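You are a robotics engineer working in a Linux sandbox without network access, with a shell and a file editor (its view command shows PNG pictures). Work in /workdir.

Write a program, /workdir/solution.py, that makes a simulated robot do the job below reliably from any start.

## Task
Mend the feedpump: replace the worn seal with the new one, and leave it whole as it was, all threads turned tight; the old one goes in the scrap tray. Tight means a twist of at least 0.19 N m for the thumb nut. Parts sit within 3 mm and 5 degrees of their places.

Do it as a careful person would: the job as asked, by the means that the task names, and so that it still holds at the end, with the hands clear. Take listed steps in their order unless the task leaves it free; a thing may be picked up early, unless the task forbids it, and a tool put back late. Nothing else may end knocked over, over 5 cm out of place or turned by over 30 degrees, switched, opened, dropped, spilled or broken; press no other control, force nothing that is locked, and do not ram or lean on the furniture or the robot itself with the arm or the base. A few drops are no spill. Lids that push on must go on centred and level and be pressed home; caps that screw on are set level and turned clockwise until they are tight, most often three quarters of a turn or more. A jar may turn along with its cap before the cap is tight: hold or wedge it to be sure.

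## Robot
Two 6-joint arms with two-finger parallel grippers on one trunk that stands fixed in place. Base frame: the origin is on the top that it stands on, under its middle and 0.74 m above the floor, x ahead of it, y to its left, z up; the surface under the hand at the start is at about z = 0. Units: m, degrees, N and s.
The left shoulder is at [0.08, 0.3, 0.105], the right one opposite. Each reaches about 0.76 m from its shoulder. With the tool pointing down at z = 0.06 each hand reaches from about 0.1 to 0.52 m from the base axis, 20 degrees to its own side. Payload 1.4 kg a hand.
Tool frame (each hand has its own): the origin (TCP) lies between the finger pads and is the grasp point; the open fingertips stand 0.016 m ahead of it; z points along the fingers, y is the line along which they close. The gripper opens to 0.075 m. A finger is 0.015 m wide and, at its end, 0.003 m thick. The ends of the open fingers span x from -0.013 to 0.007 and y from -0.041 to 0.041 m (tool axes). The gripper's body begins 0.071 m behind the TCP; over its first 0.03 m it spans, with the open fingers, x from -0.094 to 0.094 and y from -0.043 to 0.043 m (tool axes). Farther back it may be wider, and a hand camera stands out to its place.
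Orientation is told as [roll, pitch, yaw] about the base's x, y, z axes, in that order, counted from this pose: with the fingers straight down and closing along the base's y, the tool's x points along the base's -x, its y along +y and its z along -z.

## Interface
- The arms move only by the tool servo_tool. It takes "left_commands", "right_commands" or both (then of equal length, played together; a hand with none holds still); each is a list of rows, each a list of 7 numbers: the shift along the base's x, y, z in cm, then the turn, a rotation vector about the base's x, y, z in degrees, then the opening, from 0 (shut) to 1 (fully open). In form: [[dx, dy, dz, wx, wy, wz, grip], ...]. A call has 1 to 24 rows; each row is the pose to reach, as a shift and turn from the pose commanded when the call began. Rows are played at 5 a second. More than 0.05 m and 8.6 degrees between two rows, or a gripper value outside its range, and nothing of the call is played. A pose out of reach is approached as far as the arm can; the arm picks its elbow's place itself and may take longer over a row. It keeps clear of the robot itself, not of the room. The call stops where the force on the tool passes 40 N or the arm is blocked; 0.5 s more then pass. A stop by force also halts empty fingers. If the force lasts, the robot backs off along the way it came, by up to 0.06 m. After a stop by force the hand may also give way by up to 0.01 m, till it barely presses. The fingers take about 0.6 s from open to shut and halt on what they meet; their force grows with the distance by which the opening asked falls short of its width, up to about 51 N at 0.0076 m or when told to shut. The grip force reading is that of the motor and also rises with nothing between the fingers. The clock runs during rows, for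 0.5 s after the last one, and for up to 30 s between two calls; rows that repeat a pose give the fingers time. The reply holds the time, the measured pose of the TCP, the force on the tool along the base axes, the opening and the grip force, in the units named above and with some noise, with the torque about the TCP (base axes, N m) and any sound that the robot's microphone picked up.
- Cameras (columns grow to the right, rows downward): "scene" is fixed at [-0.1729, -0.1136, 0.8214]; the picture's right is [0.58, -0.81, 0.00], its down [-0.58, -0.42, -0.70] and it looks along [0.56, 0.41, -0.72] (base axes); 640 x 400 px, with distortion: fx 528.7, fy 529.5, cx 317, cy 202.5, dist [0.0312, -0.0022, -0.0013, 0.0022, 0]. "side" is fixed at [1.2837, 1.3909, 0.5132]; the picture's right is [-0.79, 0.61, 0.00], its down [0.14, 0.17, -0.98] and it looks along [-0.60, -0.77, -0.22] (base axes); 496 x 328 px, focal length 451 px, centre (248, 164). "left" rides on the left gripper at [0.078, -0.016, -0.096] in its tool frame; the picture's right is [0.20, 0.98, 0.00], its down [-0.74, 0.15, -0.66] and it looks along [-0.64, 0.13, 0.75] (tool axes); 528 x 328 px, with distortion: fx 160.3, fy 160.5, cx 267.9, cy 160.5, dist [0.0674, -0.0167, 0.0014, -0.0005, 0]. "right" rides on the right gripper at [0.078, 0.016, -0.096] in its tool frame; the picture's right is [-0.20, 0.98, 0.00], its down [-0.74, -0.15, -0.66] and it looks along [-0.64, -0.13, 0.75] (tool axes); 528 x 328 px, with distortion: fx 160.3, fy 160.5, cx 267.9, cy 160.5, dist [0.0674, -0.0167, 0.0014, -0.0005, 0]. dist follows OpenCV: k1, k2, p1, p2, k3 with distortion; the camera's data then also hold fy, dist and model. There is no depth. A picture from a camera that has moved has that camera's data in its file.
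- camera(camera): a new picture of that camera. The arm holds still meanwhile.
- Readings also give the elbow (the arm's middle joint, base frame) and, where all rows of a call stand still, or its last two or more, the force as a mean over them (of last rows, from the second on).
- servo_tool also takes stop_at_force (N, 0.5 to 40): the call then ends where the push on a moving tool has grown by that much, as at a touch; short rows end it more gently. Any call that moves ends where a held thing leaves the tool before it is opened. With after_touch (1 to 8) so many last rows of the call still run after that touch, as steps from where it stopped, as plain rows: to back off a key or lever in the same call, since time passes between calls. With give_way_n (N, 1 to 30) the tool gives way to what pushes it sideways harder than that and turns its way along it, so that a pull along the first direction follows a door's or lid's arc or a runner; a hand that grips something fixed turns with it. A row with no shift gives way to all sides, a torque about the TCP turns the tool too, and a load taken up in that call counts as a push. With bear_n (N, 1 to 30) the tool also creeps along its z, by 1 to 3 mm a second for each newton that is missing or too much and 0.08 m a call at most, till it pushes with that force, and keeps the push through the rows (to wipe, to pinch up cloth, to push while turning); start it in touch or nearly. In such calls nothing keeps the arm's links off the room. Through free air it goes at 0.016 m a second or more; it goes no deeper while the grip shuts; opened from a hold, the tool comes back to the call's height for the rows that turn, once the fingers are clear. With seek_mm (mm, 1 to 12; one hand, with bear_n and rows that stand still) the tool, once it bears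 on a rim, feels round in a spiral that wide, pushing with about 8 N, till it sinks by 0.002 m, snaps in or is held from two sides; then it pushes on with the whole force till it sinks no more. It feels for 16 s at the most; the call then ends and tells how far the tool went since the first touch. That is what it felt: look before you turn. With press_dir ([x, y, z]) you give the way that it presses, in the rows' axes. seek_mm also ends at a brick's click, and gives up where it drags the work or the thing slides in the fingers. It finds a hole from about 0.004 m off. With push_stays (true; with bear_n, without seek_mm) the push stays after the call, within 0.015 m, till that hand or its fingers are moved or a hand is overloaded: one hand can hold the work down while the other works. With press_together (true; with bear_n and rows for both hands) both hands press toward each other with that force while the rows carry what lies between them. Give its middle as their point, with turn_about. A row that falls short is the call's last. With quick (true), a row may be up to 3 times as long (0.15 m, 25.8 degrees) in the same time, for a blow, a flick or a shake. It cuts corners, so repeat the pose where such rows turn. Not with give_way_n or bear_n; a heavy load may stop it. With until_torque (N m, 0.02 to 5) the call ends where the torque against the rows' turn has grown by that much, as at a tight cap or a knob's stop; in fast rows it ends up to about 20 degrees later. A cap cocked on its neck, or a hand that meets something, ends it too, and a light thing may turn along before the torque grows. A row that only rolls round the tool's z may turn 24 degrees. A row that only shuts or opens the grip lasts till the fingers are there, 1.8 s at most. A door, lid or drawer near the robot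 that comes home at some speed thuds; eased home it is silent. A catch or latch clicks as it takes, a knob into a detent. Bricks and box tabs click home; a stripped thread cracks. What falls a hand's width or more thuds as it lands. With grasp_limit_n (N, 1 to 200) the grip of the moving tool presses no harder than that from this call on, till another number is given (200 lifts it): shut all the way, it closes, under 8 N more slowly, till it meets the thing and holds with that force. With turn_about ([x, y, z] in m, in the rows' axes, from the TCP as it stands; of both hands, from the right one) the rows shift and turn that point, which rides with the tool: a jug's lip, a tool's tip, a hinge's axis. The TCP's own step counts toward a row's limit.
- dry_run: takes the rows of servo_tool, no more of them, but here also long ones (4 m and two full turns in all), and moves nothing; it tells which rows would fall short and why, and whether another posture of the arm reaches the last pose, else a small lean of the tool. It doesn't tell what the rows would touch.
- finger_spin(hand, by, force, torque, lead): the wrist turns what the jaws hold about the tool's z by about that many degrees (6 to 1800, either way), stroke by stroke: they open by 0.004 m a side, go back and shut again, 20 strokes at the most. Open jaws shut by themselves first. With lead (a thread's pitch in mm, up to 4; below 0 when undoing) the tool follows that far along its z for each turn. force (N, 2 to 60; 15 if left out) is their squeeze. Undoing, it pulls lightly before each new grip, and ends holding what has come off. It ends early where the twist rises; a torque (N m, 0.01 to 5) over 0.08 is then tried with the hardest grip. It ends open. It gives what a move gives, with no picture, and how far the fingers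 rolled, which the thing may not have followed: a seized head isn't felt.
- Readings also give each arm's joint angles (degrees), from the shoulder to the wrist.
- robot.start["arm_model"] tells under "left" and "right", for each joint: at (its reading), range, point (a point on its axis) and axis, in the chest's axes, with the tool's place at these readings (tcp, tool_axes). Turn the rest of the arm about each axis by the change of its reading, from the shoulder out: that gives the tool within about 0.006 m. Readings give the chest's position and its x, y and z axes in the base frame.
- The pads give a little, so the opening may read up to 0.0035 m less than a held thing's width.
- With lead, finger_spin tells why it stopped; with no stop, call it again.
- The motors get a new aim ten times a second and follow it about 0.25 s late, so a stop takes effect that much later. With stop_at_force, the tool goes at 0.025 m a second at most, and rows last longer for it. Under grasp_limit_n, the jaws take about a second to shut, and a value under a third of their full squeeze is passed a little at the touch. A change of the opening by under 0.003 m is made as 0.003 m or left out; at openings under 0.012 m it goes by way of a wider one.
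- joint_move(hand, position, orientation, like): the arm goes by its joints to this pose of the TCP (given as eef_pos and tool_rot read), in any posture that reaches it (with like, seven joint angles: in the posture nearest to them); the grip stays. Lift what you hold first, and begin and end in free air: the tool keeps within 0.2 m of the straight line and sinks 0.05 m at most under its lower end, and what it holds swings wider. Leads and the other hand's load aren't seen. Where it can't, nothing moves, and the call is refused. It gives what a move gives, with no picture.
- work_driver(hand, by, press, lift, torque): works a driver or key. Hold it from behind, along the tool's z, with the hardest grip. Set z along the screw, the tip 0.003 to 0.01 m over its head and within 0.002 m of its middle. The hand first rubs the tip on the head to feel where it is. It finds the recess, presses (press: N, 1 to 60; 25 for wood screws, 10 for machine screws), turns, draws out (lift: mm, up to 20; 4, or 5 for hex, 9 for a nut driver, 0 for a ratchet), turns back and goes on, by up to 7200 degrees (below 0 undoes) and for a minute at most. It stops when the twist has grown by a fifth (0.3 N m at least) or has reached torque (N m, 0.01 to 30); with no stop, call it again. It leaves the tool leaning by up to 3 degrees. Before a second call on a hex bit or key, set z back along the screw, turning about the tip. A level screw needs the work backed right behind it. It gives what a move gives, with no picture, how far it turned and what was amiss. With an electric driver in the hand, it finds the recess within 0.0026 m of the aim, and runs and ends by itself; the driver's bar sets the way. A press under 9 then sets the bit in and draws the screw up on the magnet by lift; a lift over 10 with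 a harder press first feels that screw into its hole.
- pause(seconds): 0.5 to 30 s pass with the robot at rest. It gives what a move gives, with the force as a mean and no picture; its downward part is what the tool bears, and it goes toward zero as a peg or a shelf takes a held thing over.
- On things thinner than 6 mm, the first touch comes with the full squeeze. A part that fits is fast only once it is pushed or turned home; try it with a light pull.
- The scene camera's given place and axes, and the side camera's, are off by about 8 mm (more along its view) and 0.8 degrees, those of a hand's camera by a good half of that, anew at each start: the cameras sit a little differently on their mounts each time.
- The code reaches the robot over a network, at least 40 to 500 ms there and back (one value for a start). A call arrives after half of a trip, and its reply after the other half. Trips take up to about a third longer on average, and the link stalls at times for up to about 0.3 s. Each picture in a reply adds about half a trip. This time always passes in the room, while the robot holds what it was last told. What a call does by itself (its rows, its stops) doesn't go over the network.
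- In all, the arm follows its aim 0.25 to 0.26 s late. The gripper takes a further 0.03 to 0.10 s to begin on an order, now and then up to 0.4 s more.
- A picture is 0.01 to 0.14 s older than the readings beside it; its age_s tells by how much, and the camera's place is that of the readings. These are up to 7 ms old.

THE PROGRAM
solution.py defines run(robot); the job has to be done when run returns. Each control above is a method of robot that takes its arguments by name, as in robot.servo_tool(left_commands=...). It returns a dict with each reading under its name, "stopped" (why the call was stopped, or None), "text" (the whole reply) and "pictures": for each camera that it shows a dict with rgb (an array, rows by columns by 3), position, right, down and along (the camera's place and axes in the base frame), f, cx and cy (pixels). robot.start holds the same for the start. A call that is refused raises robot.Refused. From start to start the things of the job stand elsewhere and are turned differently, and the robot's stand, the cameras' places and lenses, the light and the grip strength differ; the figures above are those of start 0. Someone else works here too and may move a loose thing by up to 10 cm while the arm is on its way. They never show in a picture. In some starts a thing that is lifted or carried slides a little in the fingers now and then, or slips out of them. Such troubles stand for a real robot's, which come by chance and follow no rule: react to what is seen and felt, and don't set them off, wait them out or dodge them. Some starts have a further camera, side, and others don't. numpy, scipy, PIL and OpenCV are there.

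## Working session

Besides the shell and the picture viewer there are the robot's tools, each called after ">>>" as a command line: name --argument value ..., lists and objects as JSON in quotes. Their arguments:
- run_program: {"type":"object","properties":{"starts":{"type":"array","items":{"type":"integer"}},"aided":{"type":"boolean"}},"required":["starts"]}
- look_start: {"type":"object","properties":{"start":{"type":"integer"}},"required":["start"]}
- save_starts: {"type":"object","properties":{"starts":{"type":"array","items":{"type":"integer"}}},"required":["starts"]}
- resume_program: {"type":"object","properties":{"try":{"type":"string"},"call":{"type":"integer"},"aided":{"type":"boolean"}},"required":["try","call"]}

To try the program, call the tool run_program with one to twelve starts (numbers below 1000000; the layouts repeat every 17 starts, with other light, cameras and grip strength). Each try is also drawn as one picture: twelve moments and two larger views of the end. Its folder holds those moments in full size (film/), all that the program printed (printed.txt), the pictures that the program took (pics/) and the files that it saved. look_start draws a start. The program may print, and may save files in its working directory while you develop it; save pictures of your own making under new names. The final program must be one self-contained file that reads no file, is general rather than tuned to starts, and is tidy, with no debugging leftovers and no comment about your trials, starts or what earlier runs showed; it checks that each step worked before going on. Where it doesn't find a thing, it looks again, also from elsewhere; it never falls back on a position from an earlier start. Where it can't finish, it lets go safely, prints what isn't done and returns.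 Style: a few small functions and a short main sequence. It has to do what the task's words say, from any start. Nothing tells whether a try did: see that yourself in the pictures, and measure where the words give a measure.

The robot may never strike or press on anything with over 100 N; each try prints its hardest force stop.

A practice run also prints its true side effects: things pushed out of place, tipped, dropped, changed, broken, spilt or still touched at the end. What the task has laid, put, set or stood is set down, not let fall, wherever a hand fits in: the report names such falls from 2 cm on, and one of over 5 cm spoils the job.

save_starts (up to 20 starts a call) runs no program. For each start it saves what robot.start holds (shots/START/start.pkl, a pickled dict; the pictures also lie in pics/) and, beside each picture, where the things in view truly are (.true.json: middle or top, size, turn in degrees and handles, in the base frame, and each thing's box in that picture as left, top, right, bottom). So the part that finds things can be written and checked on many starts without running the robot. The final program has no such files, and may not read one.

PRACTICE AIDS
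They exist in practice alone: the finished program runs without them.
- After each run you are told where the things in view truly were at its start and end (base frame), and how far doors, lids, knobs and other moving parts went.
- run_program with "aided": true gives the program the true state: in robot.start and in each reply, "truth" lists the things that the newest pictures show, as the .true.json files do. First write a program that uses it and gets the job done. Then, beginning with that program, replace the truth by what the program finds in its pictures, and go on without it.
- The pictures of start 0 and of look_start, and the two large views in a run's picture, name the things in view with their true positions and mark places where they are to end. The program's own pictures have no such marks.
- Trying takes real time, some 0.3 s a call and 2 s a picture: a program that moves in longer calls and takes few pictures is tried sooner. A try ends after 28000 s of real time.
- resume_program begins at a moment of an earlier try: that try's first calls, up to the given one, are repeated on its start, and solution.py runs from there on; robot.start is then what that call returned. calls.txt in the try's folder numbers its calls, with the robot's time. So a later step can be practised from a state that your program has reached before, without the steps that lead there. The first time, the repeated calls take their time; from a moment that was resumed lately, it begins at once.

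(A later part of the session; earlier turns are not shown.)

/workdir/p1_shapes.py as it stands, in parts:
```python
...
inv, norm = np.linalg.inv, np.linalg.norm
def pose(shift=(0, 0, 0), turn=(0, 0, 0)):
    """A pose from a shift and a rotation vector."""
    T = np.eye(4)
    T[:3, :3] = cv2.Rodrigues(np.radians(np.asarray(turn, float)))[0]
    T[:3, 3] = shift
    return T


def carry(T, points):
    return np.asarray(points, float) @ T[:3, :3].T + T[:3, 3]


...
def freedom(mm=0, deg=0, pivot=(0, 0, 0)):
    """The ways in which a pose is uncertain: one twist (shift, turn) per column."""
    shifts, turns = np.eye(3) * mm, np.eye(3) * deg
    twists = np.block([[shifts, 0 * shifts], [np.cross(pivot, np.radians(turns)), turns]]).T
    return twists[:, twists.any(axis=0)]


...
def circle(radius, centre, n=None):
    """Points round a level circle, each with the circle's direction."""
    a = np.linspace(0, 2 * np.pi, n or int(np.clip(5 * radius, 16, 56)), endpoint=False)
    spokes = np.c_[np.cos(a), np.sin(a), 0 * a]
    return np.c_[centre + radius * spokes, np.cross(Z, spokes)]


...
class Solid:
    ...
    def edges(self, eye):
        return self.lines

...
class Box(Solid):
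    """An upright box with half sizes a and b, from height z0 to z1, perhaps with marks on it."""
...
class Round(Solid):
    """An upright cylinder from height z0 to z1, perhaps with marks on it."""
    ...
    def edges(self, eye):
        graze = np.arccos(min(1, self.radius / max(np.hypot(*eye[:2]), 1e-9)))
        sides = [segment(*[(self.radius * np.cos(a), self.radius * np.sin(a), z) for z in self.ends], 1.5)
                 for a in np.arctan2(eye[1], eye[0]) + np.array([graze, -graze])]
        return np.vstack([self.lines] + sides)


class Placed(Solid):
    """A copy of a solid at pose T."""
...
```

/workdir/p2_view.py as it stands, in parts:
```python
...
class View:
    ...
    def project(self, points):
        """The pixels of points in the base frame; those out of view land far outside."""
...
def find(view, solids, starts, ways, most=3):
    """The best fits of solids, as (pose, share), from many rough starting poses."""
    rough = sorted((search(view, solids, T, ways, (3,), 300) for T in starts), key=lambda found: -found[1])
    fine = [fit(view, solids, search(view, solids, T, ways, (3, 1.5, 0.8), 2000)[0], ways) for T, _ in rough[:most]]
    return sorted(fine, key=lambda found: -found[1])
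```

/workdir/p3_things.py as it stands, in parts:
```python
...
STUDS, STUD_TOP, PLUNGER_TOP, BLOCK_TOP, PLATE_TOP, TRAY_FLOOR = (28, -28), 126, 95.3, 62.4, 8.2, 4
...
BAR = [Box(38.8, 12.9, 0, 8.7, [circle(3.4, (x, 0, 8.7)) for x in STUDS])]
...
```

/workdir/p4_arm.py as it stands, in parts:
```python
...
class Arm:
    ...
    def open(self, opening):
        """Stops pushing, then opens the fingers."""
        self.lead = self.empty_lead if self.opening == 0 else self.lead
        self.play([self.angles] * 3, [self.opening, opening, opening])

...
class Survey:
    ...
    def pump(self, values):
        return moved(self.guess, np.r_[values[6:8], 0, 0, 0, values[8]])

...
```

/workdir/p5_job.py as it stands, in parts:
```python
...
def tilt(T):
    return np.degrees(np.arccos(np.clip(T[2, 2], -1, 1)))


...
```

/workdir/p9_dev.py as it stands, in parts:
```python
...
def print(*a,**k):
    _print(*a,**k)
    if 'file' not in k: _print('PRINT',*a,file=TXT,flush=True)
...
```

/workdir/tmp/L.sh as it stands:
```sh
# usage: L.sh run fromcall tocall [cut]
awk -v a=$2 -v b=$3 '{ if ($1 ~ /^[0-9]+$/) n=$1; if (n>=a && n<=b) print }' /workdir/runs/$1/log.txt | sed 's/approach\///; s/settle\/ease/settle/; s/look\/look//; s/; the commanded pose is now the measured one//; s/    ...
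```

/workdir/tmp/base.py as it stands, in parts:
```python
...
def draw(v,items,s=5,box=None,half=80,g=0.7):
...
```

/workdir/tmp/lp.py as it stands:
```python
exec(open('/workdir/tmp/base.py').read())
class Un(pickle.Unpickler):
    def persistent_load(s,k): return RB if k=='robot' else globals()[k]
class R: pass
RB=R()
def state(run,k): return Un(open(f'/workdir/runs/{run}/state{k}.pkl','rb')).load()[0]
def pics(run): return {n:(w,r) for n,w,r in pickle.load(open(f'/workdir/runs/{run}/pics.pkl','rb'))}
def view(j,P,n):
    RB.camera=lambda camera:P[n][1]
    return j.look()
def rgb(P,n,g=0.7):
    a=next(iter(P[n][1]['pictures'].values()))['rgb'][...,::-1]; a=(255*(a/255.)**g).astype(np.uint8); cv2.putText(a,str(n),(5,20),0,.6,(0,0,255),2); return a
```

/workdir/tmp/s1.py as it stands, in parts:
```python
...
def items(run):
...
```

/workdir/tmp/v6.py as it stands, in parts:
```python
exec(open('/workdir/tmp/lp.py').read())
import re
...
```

```bash
cd /workdir/runs && grep -l "left the tool;" */printed.txt | while read f; do d=$(dirname $f); echo "$d: $(grep 'left the tool;' $f | cut -d: -f1 | tr '\n' ';')"; done; grep -h "left the tool;" */log.txt | grep -v PRINT | sed 's/stopped in.*//; s/  */ /g' | cut -c1-150
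```

```text
019_start5: fit the pump head;
020_start40: fit a thumb nut;
022_start40: take off the thumb nut;fit the pump head;
022_start5: take off the clamp bar;
022_start51: take off the pump head;
022_start62: take off the pump head;
025_start0: fit the pump head;
025_start14: fit the seal collar;
025_start2: take off the clamp bar;
025_start7: take off the thumb nut;
026_start104: take off the pump head;fit a thumb nut;
026_start108: screw it down;screw it down;screw it down;screw it down;screw it down;
027_start142: take off the thumb nut;fit a thumb nut;
029_start19: aside;aside;aside;aside;aside;aside;
029_start21: cycle;
030_start38: aside;
030_start41: cycle;
 # 119 servo_tool 
205 t493 put_on/align/travel [-82. -21.7 147.6][ -6.4 -23.9 -177.2] F [-1 1 -2] w0.0 g40 
412 t1020 pick_up/lift/settle/ease [ 15.6 -97.8 32.3][ 0.1 0.2 179.8] F [-1 0 -1] w0.0 g38 
42 t147 set_down/bring/travel [-19.9 -76.1 114.5][ 0.5 -0.5 108.3] F [-1 0 0] w0.0 g38 
217 t562 put_on/bring/travel [ -7.5 -69.1 137.6][ -2.9 -22.4 -178.8] F [0 1 0] w0.0 g42 
93 t303 recover/open [ 7.6 0.9 159.8][ -0.7 -15.3 -179.8] F [-2 1 -1] w0.0 g40 
113 t344 set_down/bring/travel [-79.4 -48.8 168.5][ -2. -19.5 -179.5] F [0 0 0] w0.0 g29 
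109 t334 lift/move [ 33.3 0.3 149. ][ 0.2 -19.7 179.9] F [-2 0 -2] w0.0 g45 
944 t2758 put_on/bring/travel [ 11.6 5. 192.6][ -4.3 -23. -178.2] F [0 0 0] w0.0 g36 
213 t667 pick_up/drag_clear/approach/travel [ 45.7 -57.4 156.7][ -0.3 -17.4 -178.1] F [2 0 1] w0.0 g41 
105 t370 lift/move [ 8.2 0.3 158.1][ -0.4 -15.4 179.9] F [0 1 0] w0.0 g44 
91 t353 unscrew [-46.1 -9. 130.7][ -1.7 -5.1 -135.6] F [0 1 0] w19.9 g0 
42 t197 set_down/bring/travel/move [-141.1 -38.2 44.5][ 1.3 -0.1 74.6] F [-1 0 1] w0.0 g42 
260 t780 put_on/bring/travel [ -47. -101.4 86.6][ -0.7 -0.3 -142.1] F [ 0 -1 0] w0.0 g42 
248 t883 lift/move [-27.9 0.2 156.4][ 0.1 -0.3 15.2] F [-1 0 -1] w0.0 g45 
262 t928 recover/retrieve/put_right/free/unscrew [-37.8 14.3 133.7][ -1. -5. 136.3] F [ 0 0 -1] w19.7 g0 
271 t948 recover/retrieve/put_right/free/unscrew [-37.5 14.6 133.8][ -1.4 -4.7 142.2] F [ 2 1 -1] w19.4 g1 
280 t969 recover/retrieve/put_right/free/unscrew [-38.2 22.1 134.2][ -2. -5.9 136.6] F [ 0 -1 -1] w19.4 g0 
292 t998 recover/retrieve/put_right/free/unscrew [-39.2 15.3 134.1][ -1.8 -3.3 130.6] F [ 1 -1 0] w19.7 g0 
303 t1027 recover/retrieve/put_right/free/unscrew [-36.2 13.6 134.5][ -1.6 -3.2 125.8] F [-1 1 -2] w19.4 g0 
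348 t1096 step/set_down/bring/travel [-116.7 23.4 38.3][-0.2 0.3 68.4] F [0 0 1] w0.0 g38 
584 t2166 free/grasp/approach/travel/move [-10.1 13. 164.5][ 0.5 -20. 34.3] F [-2 0 -1] w34.3 g0 
257 t812 recover/get_clear/set_down/bring/travel [ -97.5 -102.4 158.5][ -7.2 -22. -179.6] F [0 0 1] w0.0 g37 
```

```bash
cd /workdir/tmp && sh L.sh 030_start43 298 308 165 "fit_pump|\. rank"; echo; sh L.sh 030_start49 300 326 165 "fit_pump|\. rank|lookouts|\. settle"; echo;  sh L.sh 030_start41 262 283 165 "fit_pump|\. rank|lookouts|\. settle"
```

```text
298 t1201 set_down/touch_down/ease [-112.8 -118.4 22.9][ -0.6 -21.9 -179.8] F [-1 0 -1] w39.7 g56 ['hardest press of base, trunk or arm so far: 32 N']
 . touch_down 2.5
299 t1202 set_down/let_go/open [-112.9 -121.9 23.2][ -0.4 -21.4 -180. ] F [1 0 0] w51.8 g0 ['hardest press of base, trunk or arm so far: 32 N']
300 t1204 set_down/let_go/rise/move [-115.2 -125.5 72.5][ 0.2 -20.7 -179.7] F [ 0 0 -1] w51.8 g0 ['hardest press of base, trunk or arm so far: 32 N']
==== cycle 2 pump head B 69 call 300
301 t1205 step/pick_up/travel [-118.3 -122.3 84.1][ 0.2 -20.7 -179.8] F [-2 -1 -2] w51.8 g0 ['hardest press of base, trunk or arm so far: 32 N']
302 t1206 step/pick_up/travel/move [-118.4 -122.3 79.5][ 0.2 -20.7 -179.8] F [0 0 2] w51.8 g0 ['hardest press of base, trunk or arm so far: 32 N']
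303 t1209 step/pick_up/settle [-116.4 -122.3 73.4][ 0.5 -19.9 -179.9] F [-2 0 -2] w51.8 g0 ['hardest press of base, trunk or arm so far: 32 N']
PRINT cycle: something is in the hand's way
304 t1210 recover/get_clear/open [-112.6 -128.5 75.8][ 1.2 -18.6 -179.7] F [ 1 -1 -1] w67.9 g0 ['hardest press of base, trunk or arm so far: 32 N']
305 t1212 recover/get_clear/rise/move [-109.5 -134.5 102.3][ 1.7 -17.6 -179.6] F [-1 0 -2] w67.9 g0 ['hardest press of base, trunk or arm so far: 32 N']
306 t1213 step/pick_up/travel [-112.5 -124.6 82.5][ 0.2 -19.6 -179.9] F [2 0 2] w51.8 g0 ['hardest press of base, trunk or arm so far: 32 N']
307 t1216 step/pick_up/settle [-110.6 -123.5 78.1][ 0.3 -19.2 179.9] F [-1 -1 0] w51.8 g0 ['hardest press of base, trunk or arm so far: 32 N']
PRINT cycle: something is in the hand's way
308 t1217 recover/get_clear/open [-107.4 -128.1 79.4][ 0.9 -18. -179.9] F [ 0 -1 -2] w67.9 g0 ['hardest press of base, trunk or arm so far: 32 N']

300 t957 recover/retrieve/put_right/hold/hold/shut [ 3.9 -3.8 121.6][ 0.3 0.3 173.7] F [1 0 1] w39.8 g57 
 . hold pump head part in tool [-23.6 0. 27.8]
301 t958 recover/retrieve/put_right/lift/move [ 4.5 -4.6 134.6][ 0.5 0.7 173.8] F [-2 -3 -6] w39.8 g57 
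302 t961 recover/retrieve/put_right/lift/settle [ 4.3 -4.9 135.3][ 1. 1.3 173.9] F [ 0 -1 -5] w39.8 g58 
303 t964 recover/retrieve/put_right/lift/settle [ 2.9 -3.4 139.8][ 0.5 0.5 173.6] F [ 1 2 -5] w39.8 g57 
 . free_spot [-200. -120. 0.][0. 0. 0.]
304 t966 recover/retrieve/put_right/set_down/bring/travel/move [ 8. -6.3 186.1][ -3.5 -6.6 174. ] F [ 0 0 -6] w39.8 g57 
305 t972 recover/retrieve/put_right/set_down/bring/travel [-151.5 -108.3 80.2][ -0.7 -17.7 -179.9] F [ 2 2 -2] w39.8 g57 
306 t973 recover/retrieve/put_right/set_down/bring/travel [-156. -115.3 75.2][ -0.4 -18.3 -179.9] F [-1 -4 -4] w39.8 g58 
307 t973 recover/retrieve/put_right/set_down/bring/travel/move [-155.9 -116.1 66.3][ -0.4 -18.2 -179.9] F [-1 0 -4] w39.8 g57 
308 PIC recover/retrieve/put_right/set_down/bring/ | TRUTH pump head [-189. -108. 59. 1. 2.]
 . bring [0.76, 0.76, 0.76, 0.32, 0.26] [-23.6 0.1 31. ]
309 t977 recover/retrieve/put_right/set_down/settle [-156.1 -117.4 30.6][ -0. -17.5 179.9] F [ 0 -1 -4] w39.8 g57 
310 t980 recover/retrieve/put_right/set_down/settle [-165.6 -119.4 30.7][ 0.4 -19.7 -179.9] F [ 0 -1 -3] w39.8 g57 
311 t984 recover/retrieve/put_right/set_down/touch_down/ease [-170.2 -120.1 28.7][ 0.2 -20.9 -179.7] F [0 0 1] w39.8 g58 
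 . touch_down 7.5
312 t985 recover/retrieve/put_right/set_down/let_go/open [-168.6 -118.8 28.3][ 0.2 -20.6 -179.9] F [0 2 0] w51.8 g0 
313 t987 recover/retrieve/put_right/set_down/let_go/rise/move [-166.2 -117.9 71.7][ 0.4 -19.4 180. ] F [ 0 1 -2] w51.8 g0 
 . hunt pump head [-198. -121. 0.][0. 0. 1.9]
PRINT cycle: the hand finds no clear way
322 t1050 recover/get_clear/open [-214.8 -107.6 114.7][ 9.4 -0.7 134.7] F [-1 -5 -2] w67.8 g0 
323 t1051 recover/get_clear/rise/move [-195.7 -101.7 129.4][ 10.6 -4.9 159.8] F [1 6 2] w67.8 g0 
PRINT cycle: the hand finds no clear way
324 t1055 recover/get_clear/open [-184. -98.7 124.4][ 10. -4.7 170.5] F [2 5 1] w51.8 g0 ['right hand out of reach, approached as far as the arm can: row 2 (row 2: j
325 t1057 recover/get_clear/rise/move [-169.4 -96.5 143.8][ 8.8 -8.7 -178.8] F [-1 -2 -2] w74.8 g0 
326 t1059 step/pick_up/travel [-153.1 -120. 102.8][ -2. -17.5 -167. ] F [0 5 1] w51.8 g0 

PRINT cycle: stopped in row 9 (left hand): the force on the tool passed its limit at 62 N (the readings are from after the stop)
PRINT cycle: a pose is out of reach
PRINT cycle: a pose is out of reach
PRINT cycle: a pose is out of reach
RESULT 3 pump head FAIL calls 234 283
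```

```bash
cd /workdir/tmp && sh L.sh 030_start41 244 258 200 "fit_pump|\. rank|lookouts|\. settle"; echo; sh L.sh 030_start49 313 324 260 "fit_pump|\. rank|\. settle"; grep -m1 -B1 "hardest press" ../runs/030_start43/log.txt | cut -c1-250;  sh L.sh 030_start42 204 212 200 "fit_pump|\. rank|lookouts|\. settle"
```

```text
244 t772 step/lift/move [ -98.3 -125.1 23.7][ 2. -16.6 178.9] F [ 0 0 -7] w40.0 g52 
245 t775 step/lift/settle [ -99. -123.9 29.3][ 1.2 -17.2 178.8] F [ 1 0 -4] w39.7 g52 
246 t778 step/lift/settle [-109.1 -118.7 36.1][ 0.2 -19.4 179.5] F [ 0 0 -5] w39.7 g52 
247 t782 step/travel/move [-111.4 -116.5 146.2][ -0.5 -20.4 179.8] F [-2 -1 -7] w39.7 g52 
248 t787 step/travel [ 33.8 4.6 166.5][ -2.2 -19.4 -179.8] F [-3 2 -7] w39.7 g52 
249 t788 step/travel/move [ 33.6 5.4 161.3][ -2. -19.3 -179.8] F [ 0 0 -4] w39.7 g52 
 . free_spot [-140. -120. 0.][0. 0. 0.]
INJECT pump head 84 [ -0. -0. 148.][-0. -0. 0.]
250 t791 step/set_down/bring/travel/move [ 29.2 10.3 170.5][ -3.5 -20.8 -179.1] F [ 0 0 -2] w42.9 g1 
251 t793 step/set_down/bring/travel/move [ 28.1 9.6 171.4][ -3.4 -21.2 -179.1] F [2 1 0] w40.3 g52 
PRINT cycle: the held thing left the tool (injected)
252 t794 recover/get_clear/lift/move [ 27.9 9.5 173.5][ -1.9 -20.9 -179.7] F [ -2 5 -13] w39.7 g49 
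253 t797 recover/get_clear/lift/settle [ 27. 10.1 174.5][ -1.8 -21. -179.2] F [ 1 1 -8] w39.7 g49 
254 t800 recover/get_clear/lift/settle [ 24.7 8.5 178.1][ -2.1 -21.5 -179.3] F [ 2 2 -10] w39.7 g49 
255 t803 recover/get_clear/lift/settle [ 24.1 8.3 179.7][ -2.3 -22.1 -179.1] F [ 4 4 -12] w39.7 g49 
256 t806 recover/get_clear/lift/settle [ 23.8 8.1 181. ][ -2.5 -22.2 -179.1] F [ 4 4 -15] w39.7 g49 
 . free_spot [-140. -120. 0.][0. 0. 0.]
257 t812 recover/get_clear/set_down/bring/travel [ -97.5 -102.4 158.5][ -7.2 -22. -179.6] F [0 0 1] w0.0 g37 stopped in row 20 (left hand): the held thing left the tool ['stopped in row 20 (left hand)
PRINT cycle: stopped in row 20 (left hand): the held thing left the tool
258 t814 recover/get_clear/open [ -97.4 -101.9 158.5][ -7.4 -21.9 -179.6] F [ 0 -1 0] w38.0 g0 

313 t987 recover/retrieve/put_right/set_down/let_go/rise/move [-166.2 -117.9 71.7][ 0.4 -19.4 180. ] F [ 0 1 -2] w51.8 g0 
314 t990 recover/retrieve/put_right/hunt/lookouts/travel [-202.7 -117.1 84.8][ -1. -1.2 -97.3] F [0 0 0] w51.8 g0 
315 PIC recover/retrieve/put_right/hunt/lookouts/ | TRUTH pump head [-199. -111. 20. 1. 0.]
316 t1004 recover/retrieve/put_right/hunt/lookouts/travel [-230.6 -112.6 100.7][ -4.2 -10.1 -160.3] F [ 0 -4 -1] w51.8 g0 ['right hand out of reach, approached as far as the arm can: row 10 (row 10: the arm would meet the other arm; short by 0.008 m and 10.0 d
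317 PIC recover/retrieve/put_right/hunt/lookouts/ 
318 t1013 recover/retrieve/put_right/hunt/lookouts/travel [-234.4 -109. 107.9][ -5.3 5.8 -72.8] F [1 4 0] w51.8 g0 
319 PIC recover/retrieve/put_right/hunt/lookouts/ 
320 t1032 recover/retrieve/put_right/hunt/lookouts/travel [-233.9 -111.7 114.6][ 8.8 -0.1 109.4] F [ 0 -1 0] w51.8 g0 
321 PIC recover/retrieve/put_right/hunt/lookouts/ 
 . hunt pump head [-198. -121. 0.][0. 0. 1.9]
PRINT cycle: the hand finds no clear way
322 t1050 recover/get_clear/open [-214.8 -107.6 114.7][ 9.4 -0.7 134.7] F [-1 -5 -2] w67.8 g0 
323 t1051 recover/get_clear/rise/move [-195.7 -101.7 129.4][ 10.6 -4.9 159.8] F [1 6 2] w67.8 g0 
PRINT cycle: the hand finds no clear way
324 t1055 recover/get_clear/open [-184. -98.7 124.4][ 10. -4.7 170.5] F [2 5 1] w51.8 g0 ['right hand out of reach, approached as far as the arm can: row 2 (row 2: joint 4 at its end (1 is at the shoulder); short by 0.003 m and 6.0 degrees)']
     . fit_pump 0.00 [0. 0. 0. 0. 0. 0.]
238 t914 recover/retrieve/put_right/look_at/hunt/lookouts/travel [-48.2 254.5  57.5][ -0.9 -14.5 109.2] F [ 5 -1  1] w37.8 g0 stopped in row 2 (left hand): the arm was blocked (upper arm on something outside); the commanded pose is now the measured o
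204 t685 step/pick_up/ease [-128.4 -119.9 22.7][ 0. -20.1 -179.8] F [0 0 0] w51.8 g0 
205 t687 step/pick_up/hold/hold/shut [-128.3 -119.6 22.8][ -0.1 -20.1 -179.8] F [-2 -1 0] w39.7 g52 
 . hold pump head part in tool [-25. -0. 27.4]
206 t688 step/lift/move [-117.8 -121.8 27.4][ 0.7 -17.2 180. ] F [ 1 0 -6] w39.7 g52 
207 t691 step/lift/settle [-116. -122. 29.8][ 0.7 -16.5 179.9] F [ 1 0 -5] w39.7 g52 
208 t694 step/lift/settle [-124.6 -119.9 40.5][ 0.1 -19.4 -179.9] F [ 1 -1 -6] w39.7 g52 
209 t697 step/lift/settle [-128.1 -119.9 42.6][ 0. -20. -179.9] F [ 0 0 -5] w39.7 g52 
210 t701 step/travel/move [-128.9 -118.6 149.6][ 0. -19.9 -179.7] F [-1 -1 -7] w39.7 g52 
211 t706 step/travel [ 30.3 5.9 167.2][ -2.6 -20.2 -179.1] F [ 3 1 -1] w39.7 g52 
212 t708 step/travel/move [ 32.3 2.9 157.2][ -1.7 -19.5 -179.4] F [ 3 0 -2] w39.7 g52 
 . free_spot [-160. -120. 0.][ 0. 0. -0.]
INJECT pump head 59 [ -0. 0. 143.][0. 0. 0.]
```

View /workdir/runs/030_start43/film.png

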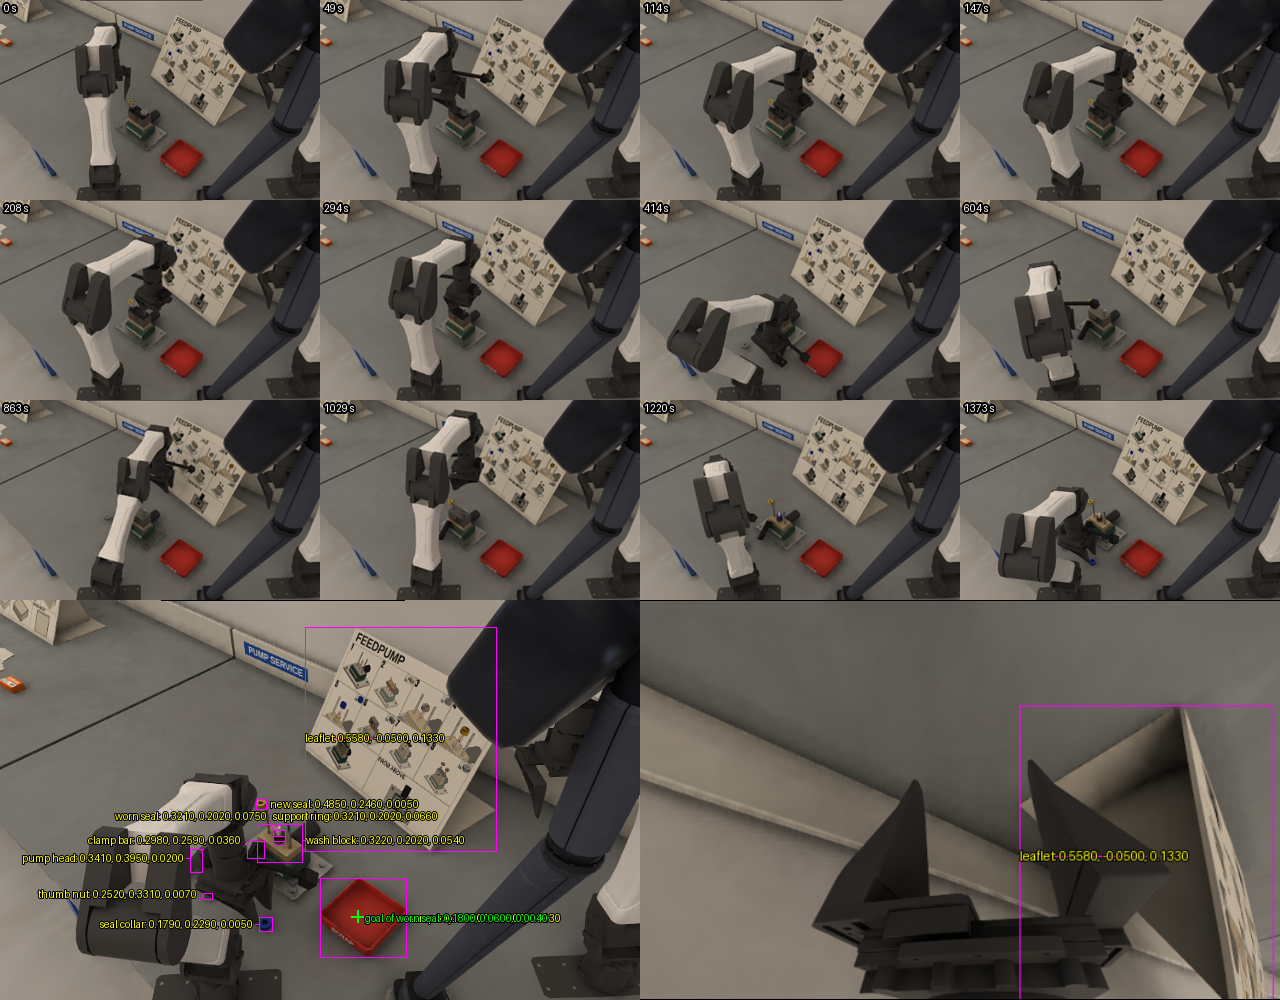

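```bash
cd /workdir/runs && for r in 030_start43 030_start36 030_start42 030_start49 030_start47; do echo $r; grep -o "^[0-9]* t[0-9]* [^ ]*.*out of reach[^']*" $r/log.txt | sed 's/\[.*\] F.* g[0-9]*//' | cut -c1-330 | head -3; done; echo; cat 02[4-9]*/log.txt 030*/log.txt | grep -o "out of reach, app[^']*" | grep -o "row [0-9]*: [a-z ]*[0-9]*[a-z ]*" | sed 's/row [0-9]*: //' | sort | uniq -c; cd ../tmp; sh L.sh 030_start43 238 242 400 "fit_pump|\. rank"; sh L.sh 030_start43 281 297 150 "fit_pump|\. rank|PIC" | grep "\. settle"
```

```text
030_start43
030_start36
030_start42
030_start49
316 t1004 recover/retrieve/put_right/hunt/lookouts/travel   ['right hand out of reach, approached as far as the arm can: row 10 (row 10: the arm would meet the other arm; short by 0.008 m and 10.0 degrees)
324 t1055 recover/get_clear/open   ['right hand out of reach, approached as far as the arm can: row 2 (row 2: joint 4 at its end (1 is at the shoulder); short by 0.003 m and 6.0 degrees)
030_start47

     23 joint 4 at its end 
      1 the arm would meet the other arm
      8 the arm would meet the robot
238 t914 recover/retrieve/put_right/look_at/hunt/lookouts/travel [-48.2 254.5 57.5][ -0.9 -14.5 109.2] F [ 5 -1 1] w37.8 g0 stopped in row 2 (left hand): the arm was blocked (upper arm on something outside) ['the left upper arm leant on something, up to 32 N', 'hardest press of base, trunk or arm so far: 32 N', 'stopped in row 2 (left hand): the arm was blocked (upper arm on something outside); th
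PRINT cycle: stopped in row 2 (left hand): the arm was blocked (upper arm on something outside)
239 t916 recover/get_clear/open [-48.3 253.8 63. ][ -0.9 -14.8 109.2] F [ 4 -1 1] w49.0 g0 ['hardest press of base, trunk or arm so far: 32 N']
240 t917 recover/get_clear/rise/move [-49.7 257.8 104.9][ -1. -20. 109.3] F [-6 4 -3] w49.0 g0 ['hardest press of base, trunk or arm so far: 32 N']
241 t919 recover/retrieve/hunt/lookouts/travel/move [-47.5 253.3 105.3][ -1. -19.1 109.2] F [-10 6 -6] w49.0 g0 ['hardest press of base, trunk or arm so far: 32 N']
242 t920 recover/retrieve/hunt/lookouts/travel [-42.5 234.9 76.1][ -0.3 -11.9 107.8] F [ 4 -2 0] w49.0 g0 ['hardest press of base, trunk or arm so far: 32 N']
 . settle lead [ 0.2 0.9 0.4 -1.8 0.7 -0. ] miss [ 0.1 0.4 -0.8 0.1 0. 0.3]
 . settle lead [-0. 1.1 0.2 -1.7 0.7 0.1] miss [-1.1 -0.1 -0.2 0. -0. -0.3]
 . settle lead [ 0.1 -0.1 -0.4 -2.1 1.8 0.1] miss [-1.3 -1.4 -1.5 -0.2 0.7 0.1]
 . settle lead [ 1. 0.3 -0.5 -3.7 1.3 1. ] miss [-0.5 0.8 -0.3 0.1 0.1 0.1]
```

```bash
cd /workdir/tmp && sh L.sh 030_start41 258 290 210 "fit_pump|\. rank|\. settle" | head -24; sh L.sh 030_start47 232 239 170 "fit_pump|\. settle" | tail -8;  sh L.sh 030_start47 455 490 170 "fit_pump|\. settle|travel" | tail -22
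```

```text
258 t814 recover/get_clear/open [ -97.4 -101.9 158.5][ -7.4 -21.9 -179.6] F [ 0 -1 0] w38.0 g0 
259 t815 recover/get_clear/rise/move [ -97.6 -101.4 182. ][ -7.6 -22.3 -179.5] F [-2 -1 -2] w38.0 g0 
260 t817 recover/retrieve/hunt/lookouts/travel [-126.7 -100.6 81. ][ 0.4 0.4 148.8] F [-4 -2 -1] w38.0 g0 
261 PIC recover/retrieve/hunt/lookouts/ | TRUTH support ring [ 0. -0. 66. 0. 0.]; pump head [-12. -0.7 152. -45. 37. ]; worn seal [ 0. -0. 75. 0. 0.]
262 t827 recover/retrieve/hunt/lookouts/travel [-129.4 -99.5 78. ][ 0.9 -0.1 -122. ] F [5 1 1] w38.0 g0 
263 PIC recover/retrieve/hunt/lookouts/ 
264 t839 recover/retrieve/hunt/lookouts/travel [-129. -100.3 77.6][-0.7 0. 59.5] F [0 1 0] w38.0 g0 
265 PIC recover/retrieve/hunt/lookouts/ 
266 t850 recover/retrieve/hunt/lookouts/travel [-171.8 -71.2 81.1][ 0.2 -0.5 148. ] F [-5 -1 -1] w38.0 g0 
267 PIC recover/retrieve/hunt/lookouts/ 
268 t860 recover/retrieve/hunt/lookouts/travel [-170.5 -73.3 77.8][ 0.9 -0. -121.8] F [0 0 0] w38.0 g0 
269 PIC recover/retrieve/hunt/lookouts/ 
270 t872 recover/retrieve/hunt/lookouts/travel [-172.4 -75.3 76.7][-0.7 -0. 59.5] F [1 1 0] w38.0 g0 
271 PIC recover/retrieve/hunt/lookouts/ | TRUTH seal collar [ 0. -0. 85. 0. 0.]
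272 t885 recover/retrieve/hunt/lookouts/travel [ 1. -119.1 80.5][ -0.2 0.4 131.7] F [3 1 1] w38.0 g0 
273 PIC recover/retrieve/hunt/lookouts/ 
274 t894 recover/retrieve/hunt/lookouts/travel/move [ 0.9 -119.4 110.7][ -0.3 0.4 131.8] F [ 0 1 -2] w38.0 g0 
275 t897 recover/retrieve/hunt/lookouts/travel [ -0.1 -118.8 100.5][ 0.1 0. -138.5] F [2 0 0] w38.0 g0 
276 t898 recover/retrieve/hunt/lookouts/travel/move [ -0.2 -119.2 82.8][ 0. 0. -138.3] F [3 0 2] w38.0 g0 
277 PIC recover/retrieve/hunt/lookouts/ 
278 t908 recover/retrieve/hunt/lookouts/travel/move [ 0.2 -119. 112.4][ 0.3 0.1 -138.3] F [ 0 1 -2] w38.0 g0 
279 t913 recover/retrieve/hunt/lookouts/travel [ 22. -149.3 113.5][ -0.3 0. 119.8] F [0 0 0] w38.0 g0 
280 t918 recover/retrieve/hunt/lookouts/travel [ -1.1 -121.2 114.3][-0.3 0.3 42.6] F [-1 0 -1] w38.0 g0 
281 t919 recover/retrieve/hunt/lookouts/travel/move [ -1.2 -120.1 83.8][ 0.2 0.2 42.5] F [ 0 -1 2] w38.0 g0 
PRINT cycle: the fingers find no way to the clamp bar
236 t770 recover/get_clear/open [ 70.3 -193.6 162. ][ 1.9 -26.2 121.8] F [ 1 -2 1] w75.2 g0 
237 t772 recover/get_clear/rise/move [ 68.9 -203.8 181.1][ 4.1 -36.9 122.4] F [ 1 1 -1] w75.2 g0 
PRINT cycle: the fingers find no way to the clamp bar
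238 t776 recover/get_clear/open [ 68.1 -205.6 181. ][ 4.3 -37.1 122.8] F [0 0 0] w75.2 g0 
239 t778 recover/get_clear/rise/move [ 69.4 -211.4 199. ][ 7.2 -44.4 121.6] F [ 0 0 -1] w75.2 g0 
PRINT cycle: the fingers find no way to the clamp bar
RESULT 2 clamp bar FAIL calls 206 239
477 t1610 step/pick_up/settle [-144.1 24.8 40.7][ 0.2 -0.2 41.9] F [0 1 0] w34.4 g0 
478 PIC step/pick_up/look_at/ 
 . check seal collar True [0.86, 0.87, 0.86, 0.87, 0.86, 0.86] [-140.9 25.7 0. ][ 0. 0. -48.2]
479 t1616 step/pick_up/touch_down/ease [-143.5 26.1 19. ][ 1.1 0.6 41.8] F [-1 -1 2] w34.4 g0 
 . touch_down 2.5
480 PIC step/pick_up/ 
 . check seal collar True [0.72, 0.72, 0.72, 0.72, 0.72, 0.72] [-141.3 24.9 2.5][ 0. 0. -48.2]
481 t1620 step/pick_up/ease [-141.2 24. 19.5][ 0.2 0.1 41.8] F [1 0 0] w34.4 g0 
482 t1621 step/pick_up/hold/hold/shut [-140.9 24.5 19.6][ 0.2 0.2 41.7] F [0 1 0] w20.8 g53 
 . hold seal collar part in tool [-0. 0. 17.1]
483 t1622 step/lift/move [-139.1 22.7 30.8][-0.7 0.3 41.6] F [ 0 0 -1] w20.8 g53 
484 t1625 step/lift/settle [-140.5 24.9 37.6][ 0.1 0.3 41.7] F [0 0 0] w20.8 g53 
 . free_spot [-140. 20. 0.][ 0. 0. -45.]
 . bring [] [-0. 0. 17.1]
486 t1629 step/set_down/settle [-139.9 19.7 28.7][ 0.4 0.2 44.9] F [2 0 0] w20.8 g53 
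487 t1633 step/set_down/touch_down/ease [-141.2 21.1 19.3][ 1.1 0.4 45. ] F [ 1 -1 3] w20.8 g53 
 . touch_down 2.1
488 t1634 step/set_down/let_go/open [-141.3 21.1 19.8][ 1.1 0.4 45. ] F [ 0 1 -1] w33.6 g0 
489 t1636 step/set_down/let_go/rise/move [-140. 19. 32.8][-0.1 0.6 44.9] F [-1 1 -2] w33.6 g0 
490 PIC <module>/experiment/ 
RESULT 4 seal collar FAIL calls 431 490
END call 490 t 1635.6 cpu 590
```

```bash
cd /workdir/tmp && cat > k1.py <<'EOF'
exec(open('/workdir/tmp/lp.py').read())
def things(r):
    t=r.get('truth',[]); return t['things'] if isinstance(t,dict) else t
ims=[]
for s,name,a,b in ((37,'pump head',250,603),(38,'pump head',245,330),(45,'pump head',262,330),(47,'pump head',300,340),(44,'pump head',240,564),(36,'clamp bar',150,200)):
    P=pics('030_start%d'%s); c=[]
    for n,(w,r) in P.items():
        if a<=n<=b:
            for t in things(r):
                if t['name']==name and 'box' in t or t['name']==name and 'boxes' in t:
                    c.append((n,t))
    if s==37: print(c[:1] or [t for n in P if a<=n for t in things(P[n][1]) if t['name']==name][:1])
    c=[(n,t,list(t['boxes'].values())[0] if 'boxes' in t else t['box']) for n,t in c]
    c=sorted(c,key=lambda o:-(o[2][2]-o[2][0])*(o[2][3]-o[2][1]))[:8:2]; row=[]
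    for n,t,bx in c:
        im=rgb(P,n); cx,cy=(bx[0]+bx[2])//2,(bx[1]+bx[3])//2; o=np.clip([cx-75,cy-60],0,[528-150,328-120])
        im=cv2.resize(im[o[1]:o[1]+120,o[0]:o[0]+150],None,fx=2.5,fy=2.5,interpolation=cv2.INTER_CUBIC); cv2.putText(im,'%d:%d t%d'%(s,n,t['tilt']),(5,20),0,.6,(0,0,255),2); row.append(im)
    ims.append(np.hstack(row+[np.zeros((300,375,3),np.uint8)]*(4-len(row))))
cv2.imwrite('o.png',np.vstack(ims))
EOF
python3 k1.py
```

```text
[{'name': 'pump head', 'centre': [0.427, 0.088, 0.027], 'size': [0.078, 0.062, 0.04], 'yaw': 168.0, 'tilt': 64, 'foot_top_z': [-0.01, 0.063]}]
```

View /workdir/tmp/o.png

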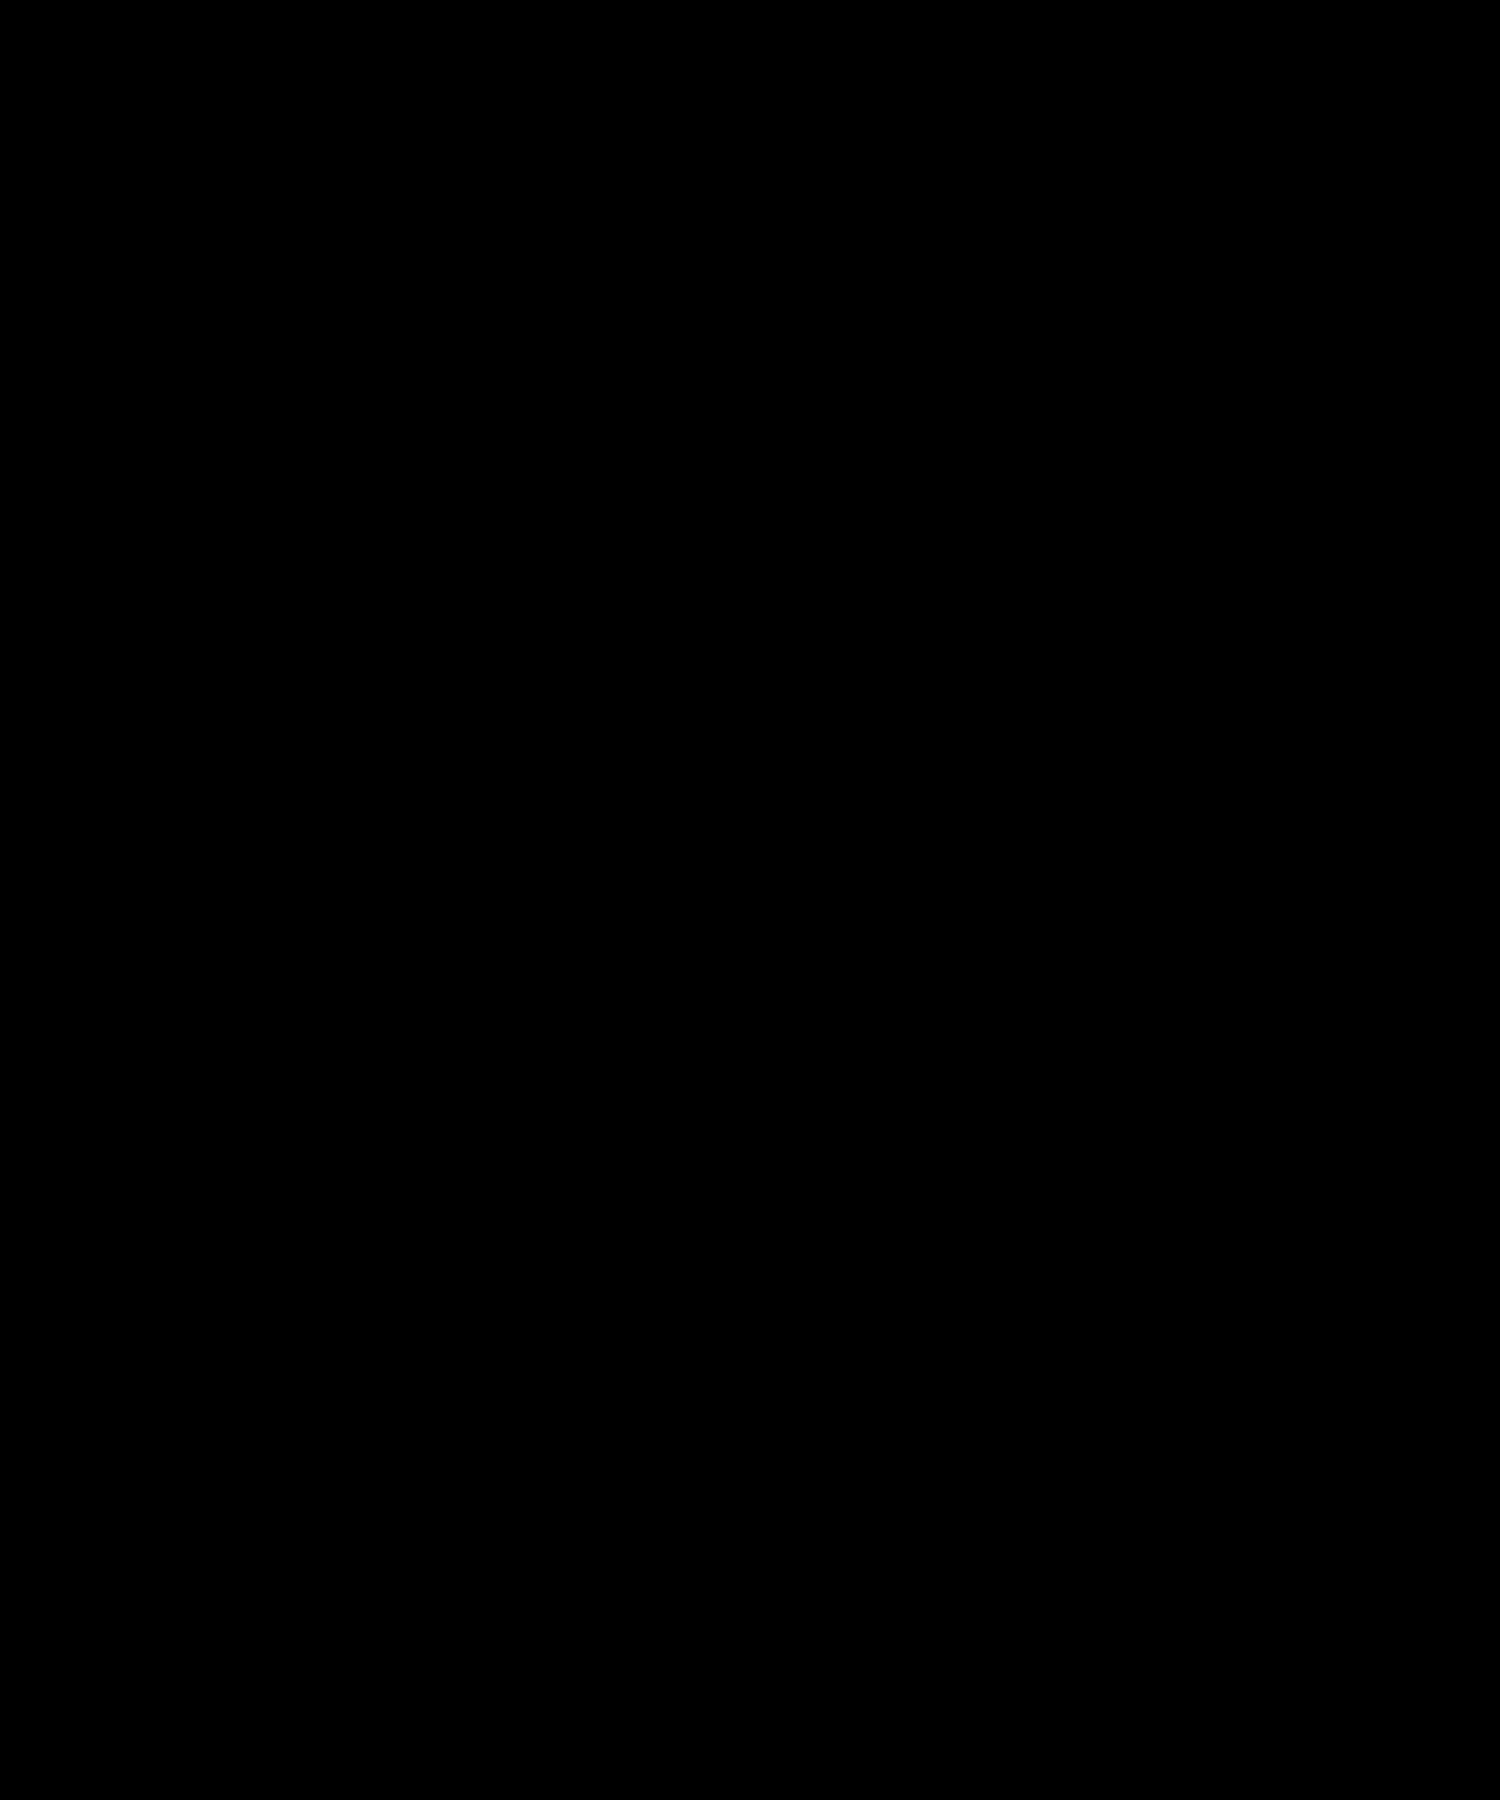

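```bash
cd /workdir/tmp && cat >> lp.py <<'EOF'
def things(r):
    t=r.get('truth',[]); return t['things'] if isinstance(t,dict) else t
def load(run,name): return Un(open(f'/workdir/runs/{run}/{name}.pkl','rb')).load()[0]
def true_pump(P): return next(pose((t['centre'][0]*1000,t['centre'][1]*1000,0),(0,0,t['yaw'])) for n in P for t in things(P[n][1]) if t['name']=='wash block')
EOF
cat > k1.py <<'EOF'
exec(open('/workdir/tmp/lp.py').read())
ims=[]
for s,name,a,b in ((37,'pump head',250,603),(38,'pump head',245,330),(45,'pump head',262,330),(47,'pump head',300,360),(36,'clamp bar',150,200)):
    run='030_start%d'%s; P=pics(run); c=[]; j=load(run,'cycle1'); W=j.pump.at@inv(true_pump(P))
    for n,(w,r) in P.items():
        for t in things(r):
            if a<=n<=b and t['name']==name and 'scene' not in r['pictures']:
                v=view(j,P,n); p=carry(W,1000*np.array(t['centre'])); px=v.project(p)
                if 60<px[0]<470 and 40<px[1]<200: c.append((norm(p-v.eye[:3,3]),n,t['tilt'],px))
    row=[]
    for d,n,t,px in sorted(c,key=lambda o:o[0])[:4]:
        im=rgb(P,n); o=np.clip(px.astype(int)-(75,60),0,[528-150,328-120])
        im=cv2.resize(im[o[1]:o[1]+120,o[0]:o[0]+150],None,fx=2,fy=2,interpolation=cv2.INTER_CUBIC); cv2.putText(im,'%d:%d t%d'%(s,n,t),(5,20),0,.6,(0,0,255),2); row.append(im)
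    ims.append(np.hstack(row+[np.zeros((240,300,3),np.uint8)]*(4-len(row))))
cv2.imwrite('o.png',np.vstack(ims))
EOF
python3 k1.py
```

```text
(no output)
```

View /workdir/tmp/o.png

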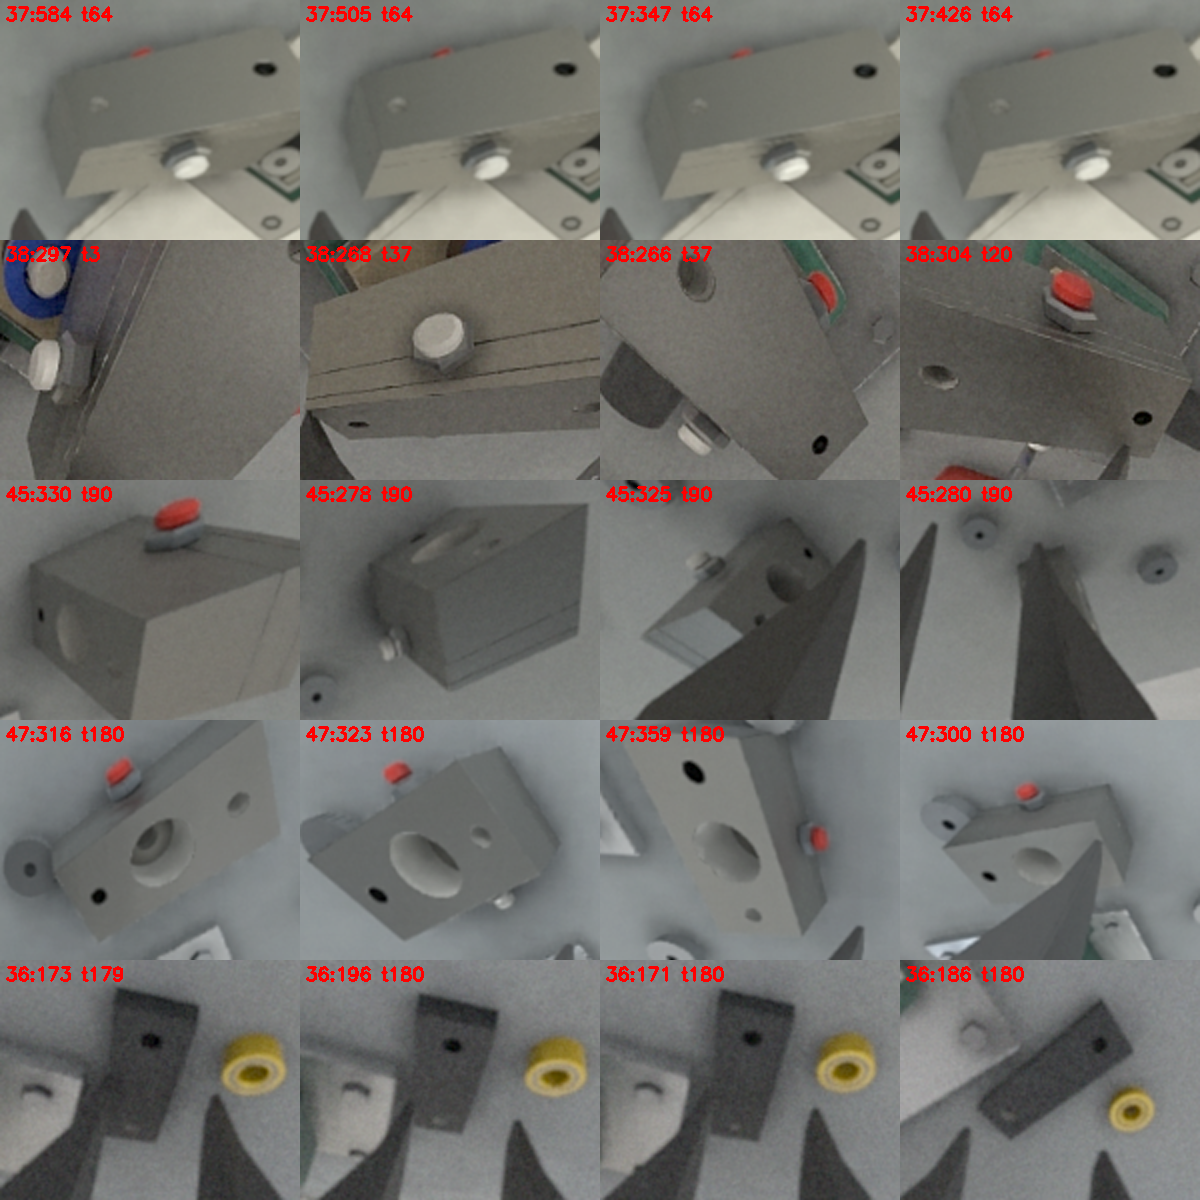

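```bash
cd /workdir/tmp && cat > k2.py <<'EOF'
exec(open('/workdir/tmp/lp.py').read())
SIDEWAYS=[pose(Z*30,X*a) for a in (90,-90)]
H=[Box(38.8,19.8,0,40,[circle(3.4,(x,0,z)) for x in STUDS for z in (0,40)]+[circle(11.5,0*Z)]),*(Placed(Round(r,a,b),T) for T in SIDEWAYS for r,a,b in ((7,20,25.5),(4.6,25.5,31)))]
ims=[]
rs=Rotation.random(150,random_state=0).as_rotvec(degrees=True)
for s,n in ((38,268),(38,304),(47,316),(45,330),(37,347),(47,359),(39,283),(39,137)):
    run='030_start%d'%s; P=pics(run); j=load(run,'cycle1'); W=j.pump.at@inv(true_pump(P)); n=next(k for k in P if k>=n)
    name='clamp bar' if (s,n)==(39,137) or n<200 else 'pump head'; S=H if name=='pump head' else BAR; m=S[0].corners.mean(0)
    t=next(t for t in things(P[n][1]) if t['name']==name); v=view(j,P,n); v.screens=v.screens[:1]; p=carry(W,1000*np.array(t['centre']))
    cands=[pose(p)@pose(turn=W[:3,:3]@Z*0)@pose(turn=Z*(t['yaw']+np.degrees(np.arctan2(W[1,0],W[0,0]))))@pose(turn=Y*b)@pose(turn=X*a)@pose(-m) for a in range(-180,180,8) for b in range(-90,91,8)]
    cands=[T for T in cands if abs(tilt(T)-t['tilt'])<5][::3]
    T,sh=find(v,S,cands,freedom(4,4,m),most=6)[0]; print(s,n,sh,tilt(T),t['tilt'],t['yaw'])
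    e=v.edges(S,T); mark=circle(1,(28,0,S[0].corners[:,2].max()*(carry(inv(T),v.eye[:3,3])[2]>0)))
    ims.append(draw(v,[(e,T),(mark,T)],s=2,half=100))
cv2.imwrite('o.png',np.vstack([np.hstack(ims[:4]),np.hstack(ims[4:])]))
EOF
python3 k2.py
```

```text
38 268 0.6538954973220825 36.19325748250096 37 -148.0
38 304 0.6210976243019104 19.843876760722118 20 143.0
47 316 0.5374908447265625 178.9353735947874 180 44.0
45 330 0.5342046618461609 89.90848983615341 90 -117.0
37 347 0.4117870032787323 63.26363921679753 64 168.0
47 359 0.5111924409866333 178.55802487844775 180 44.0
39 284 0.7007173299789429 1.5182712758118266 0 -135.0
39 139 0.8324047923088074 1.6508421679484833 0 -135.0
```

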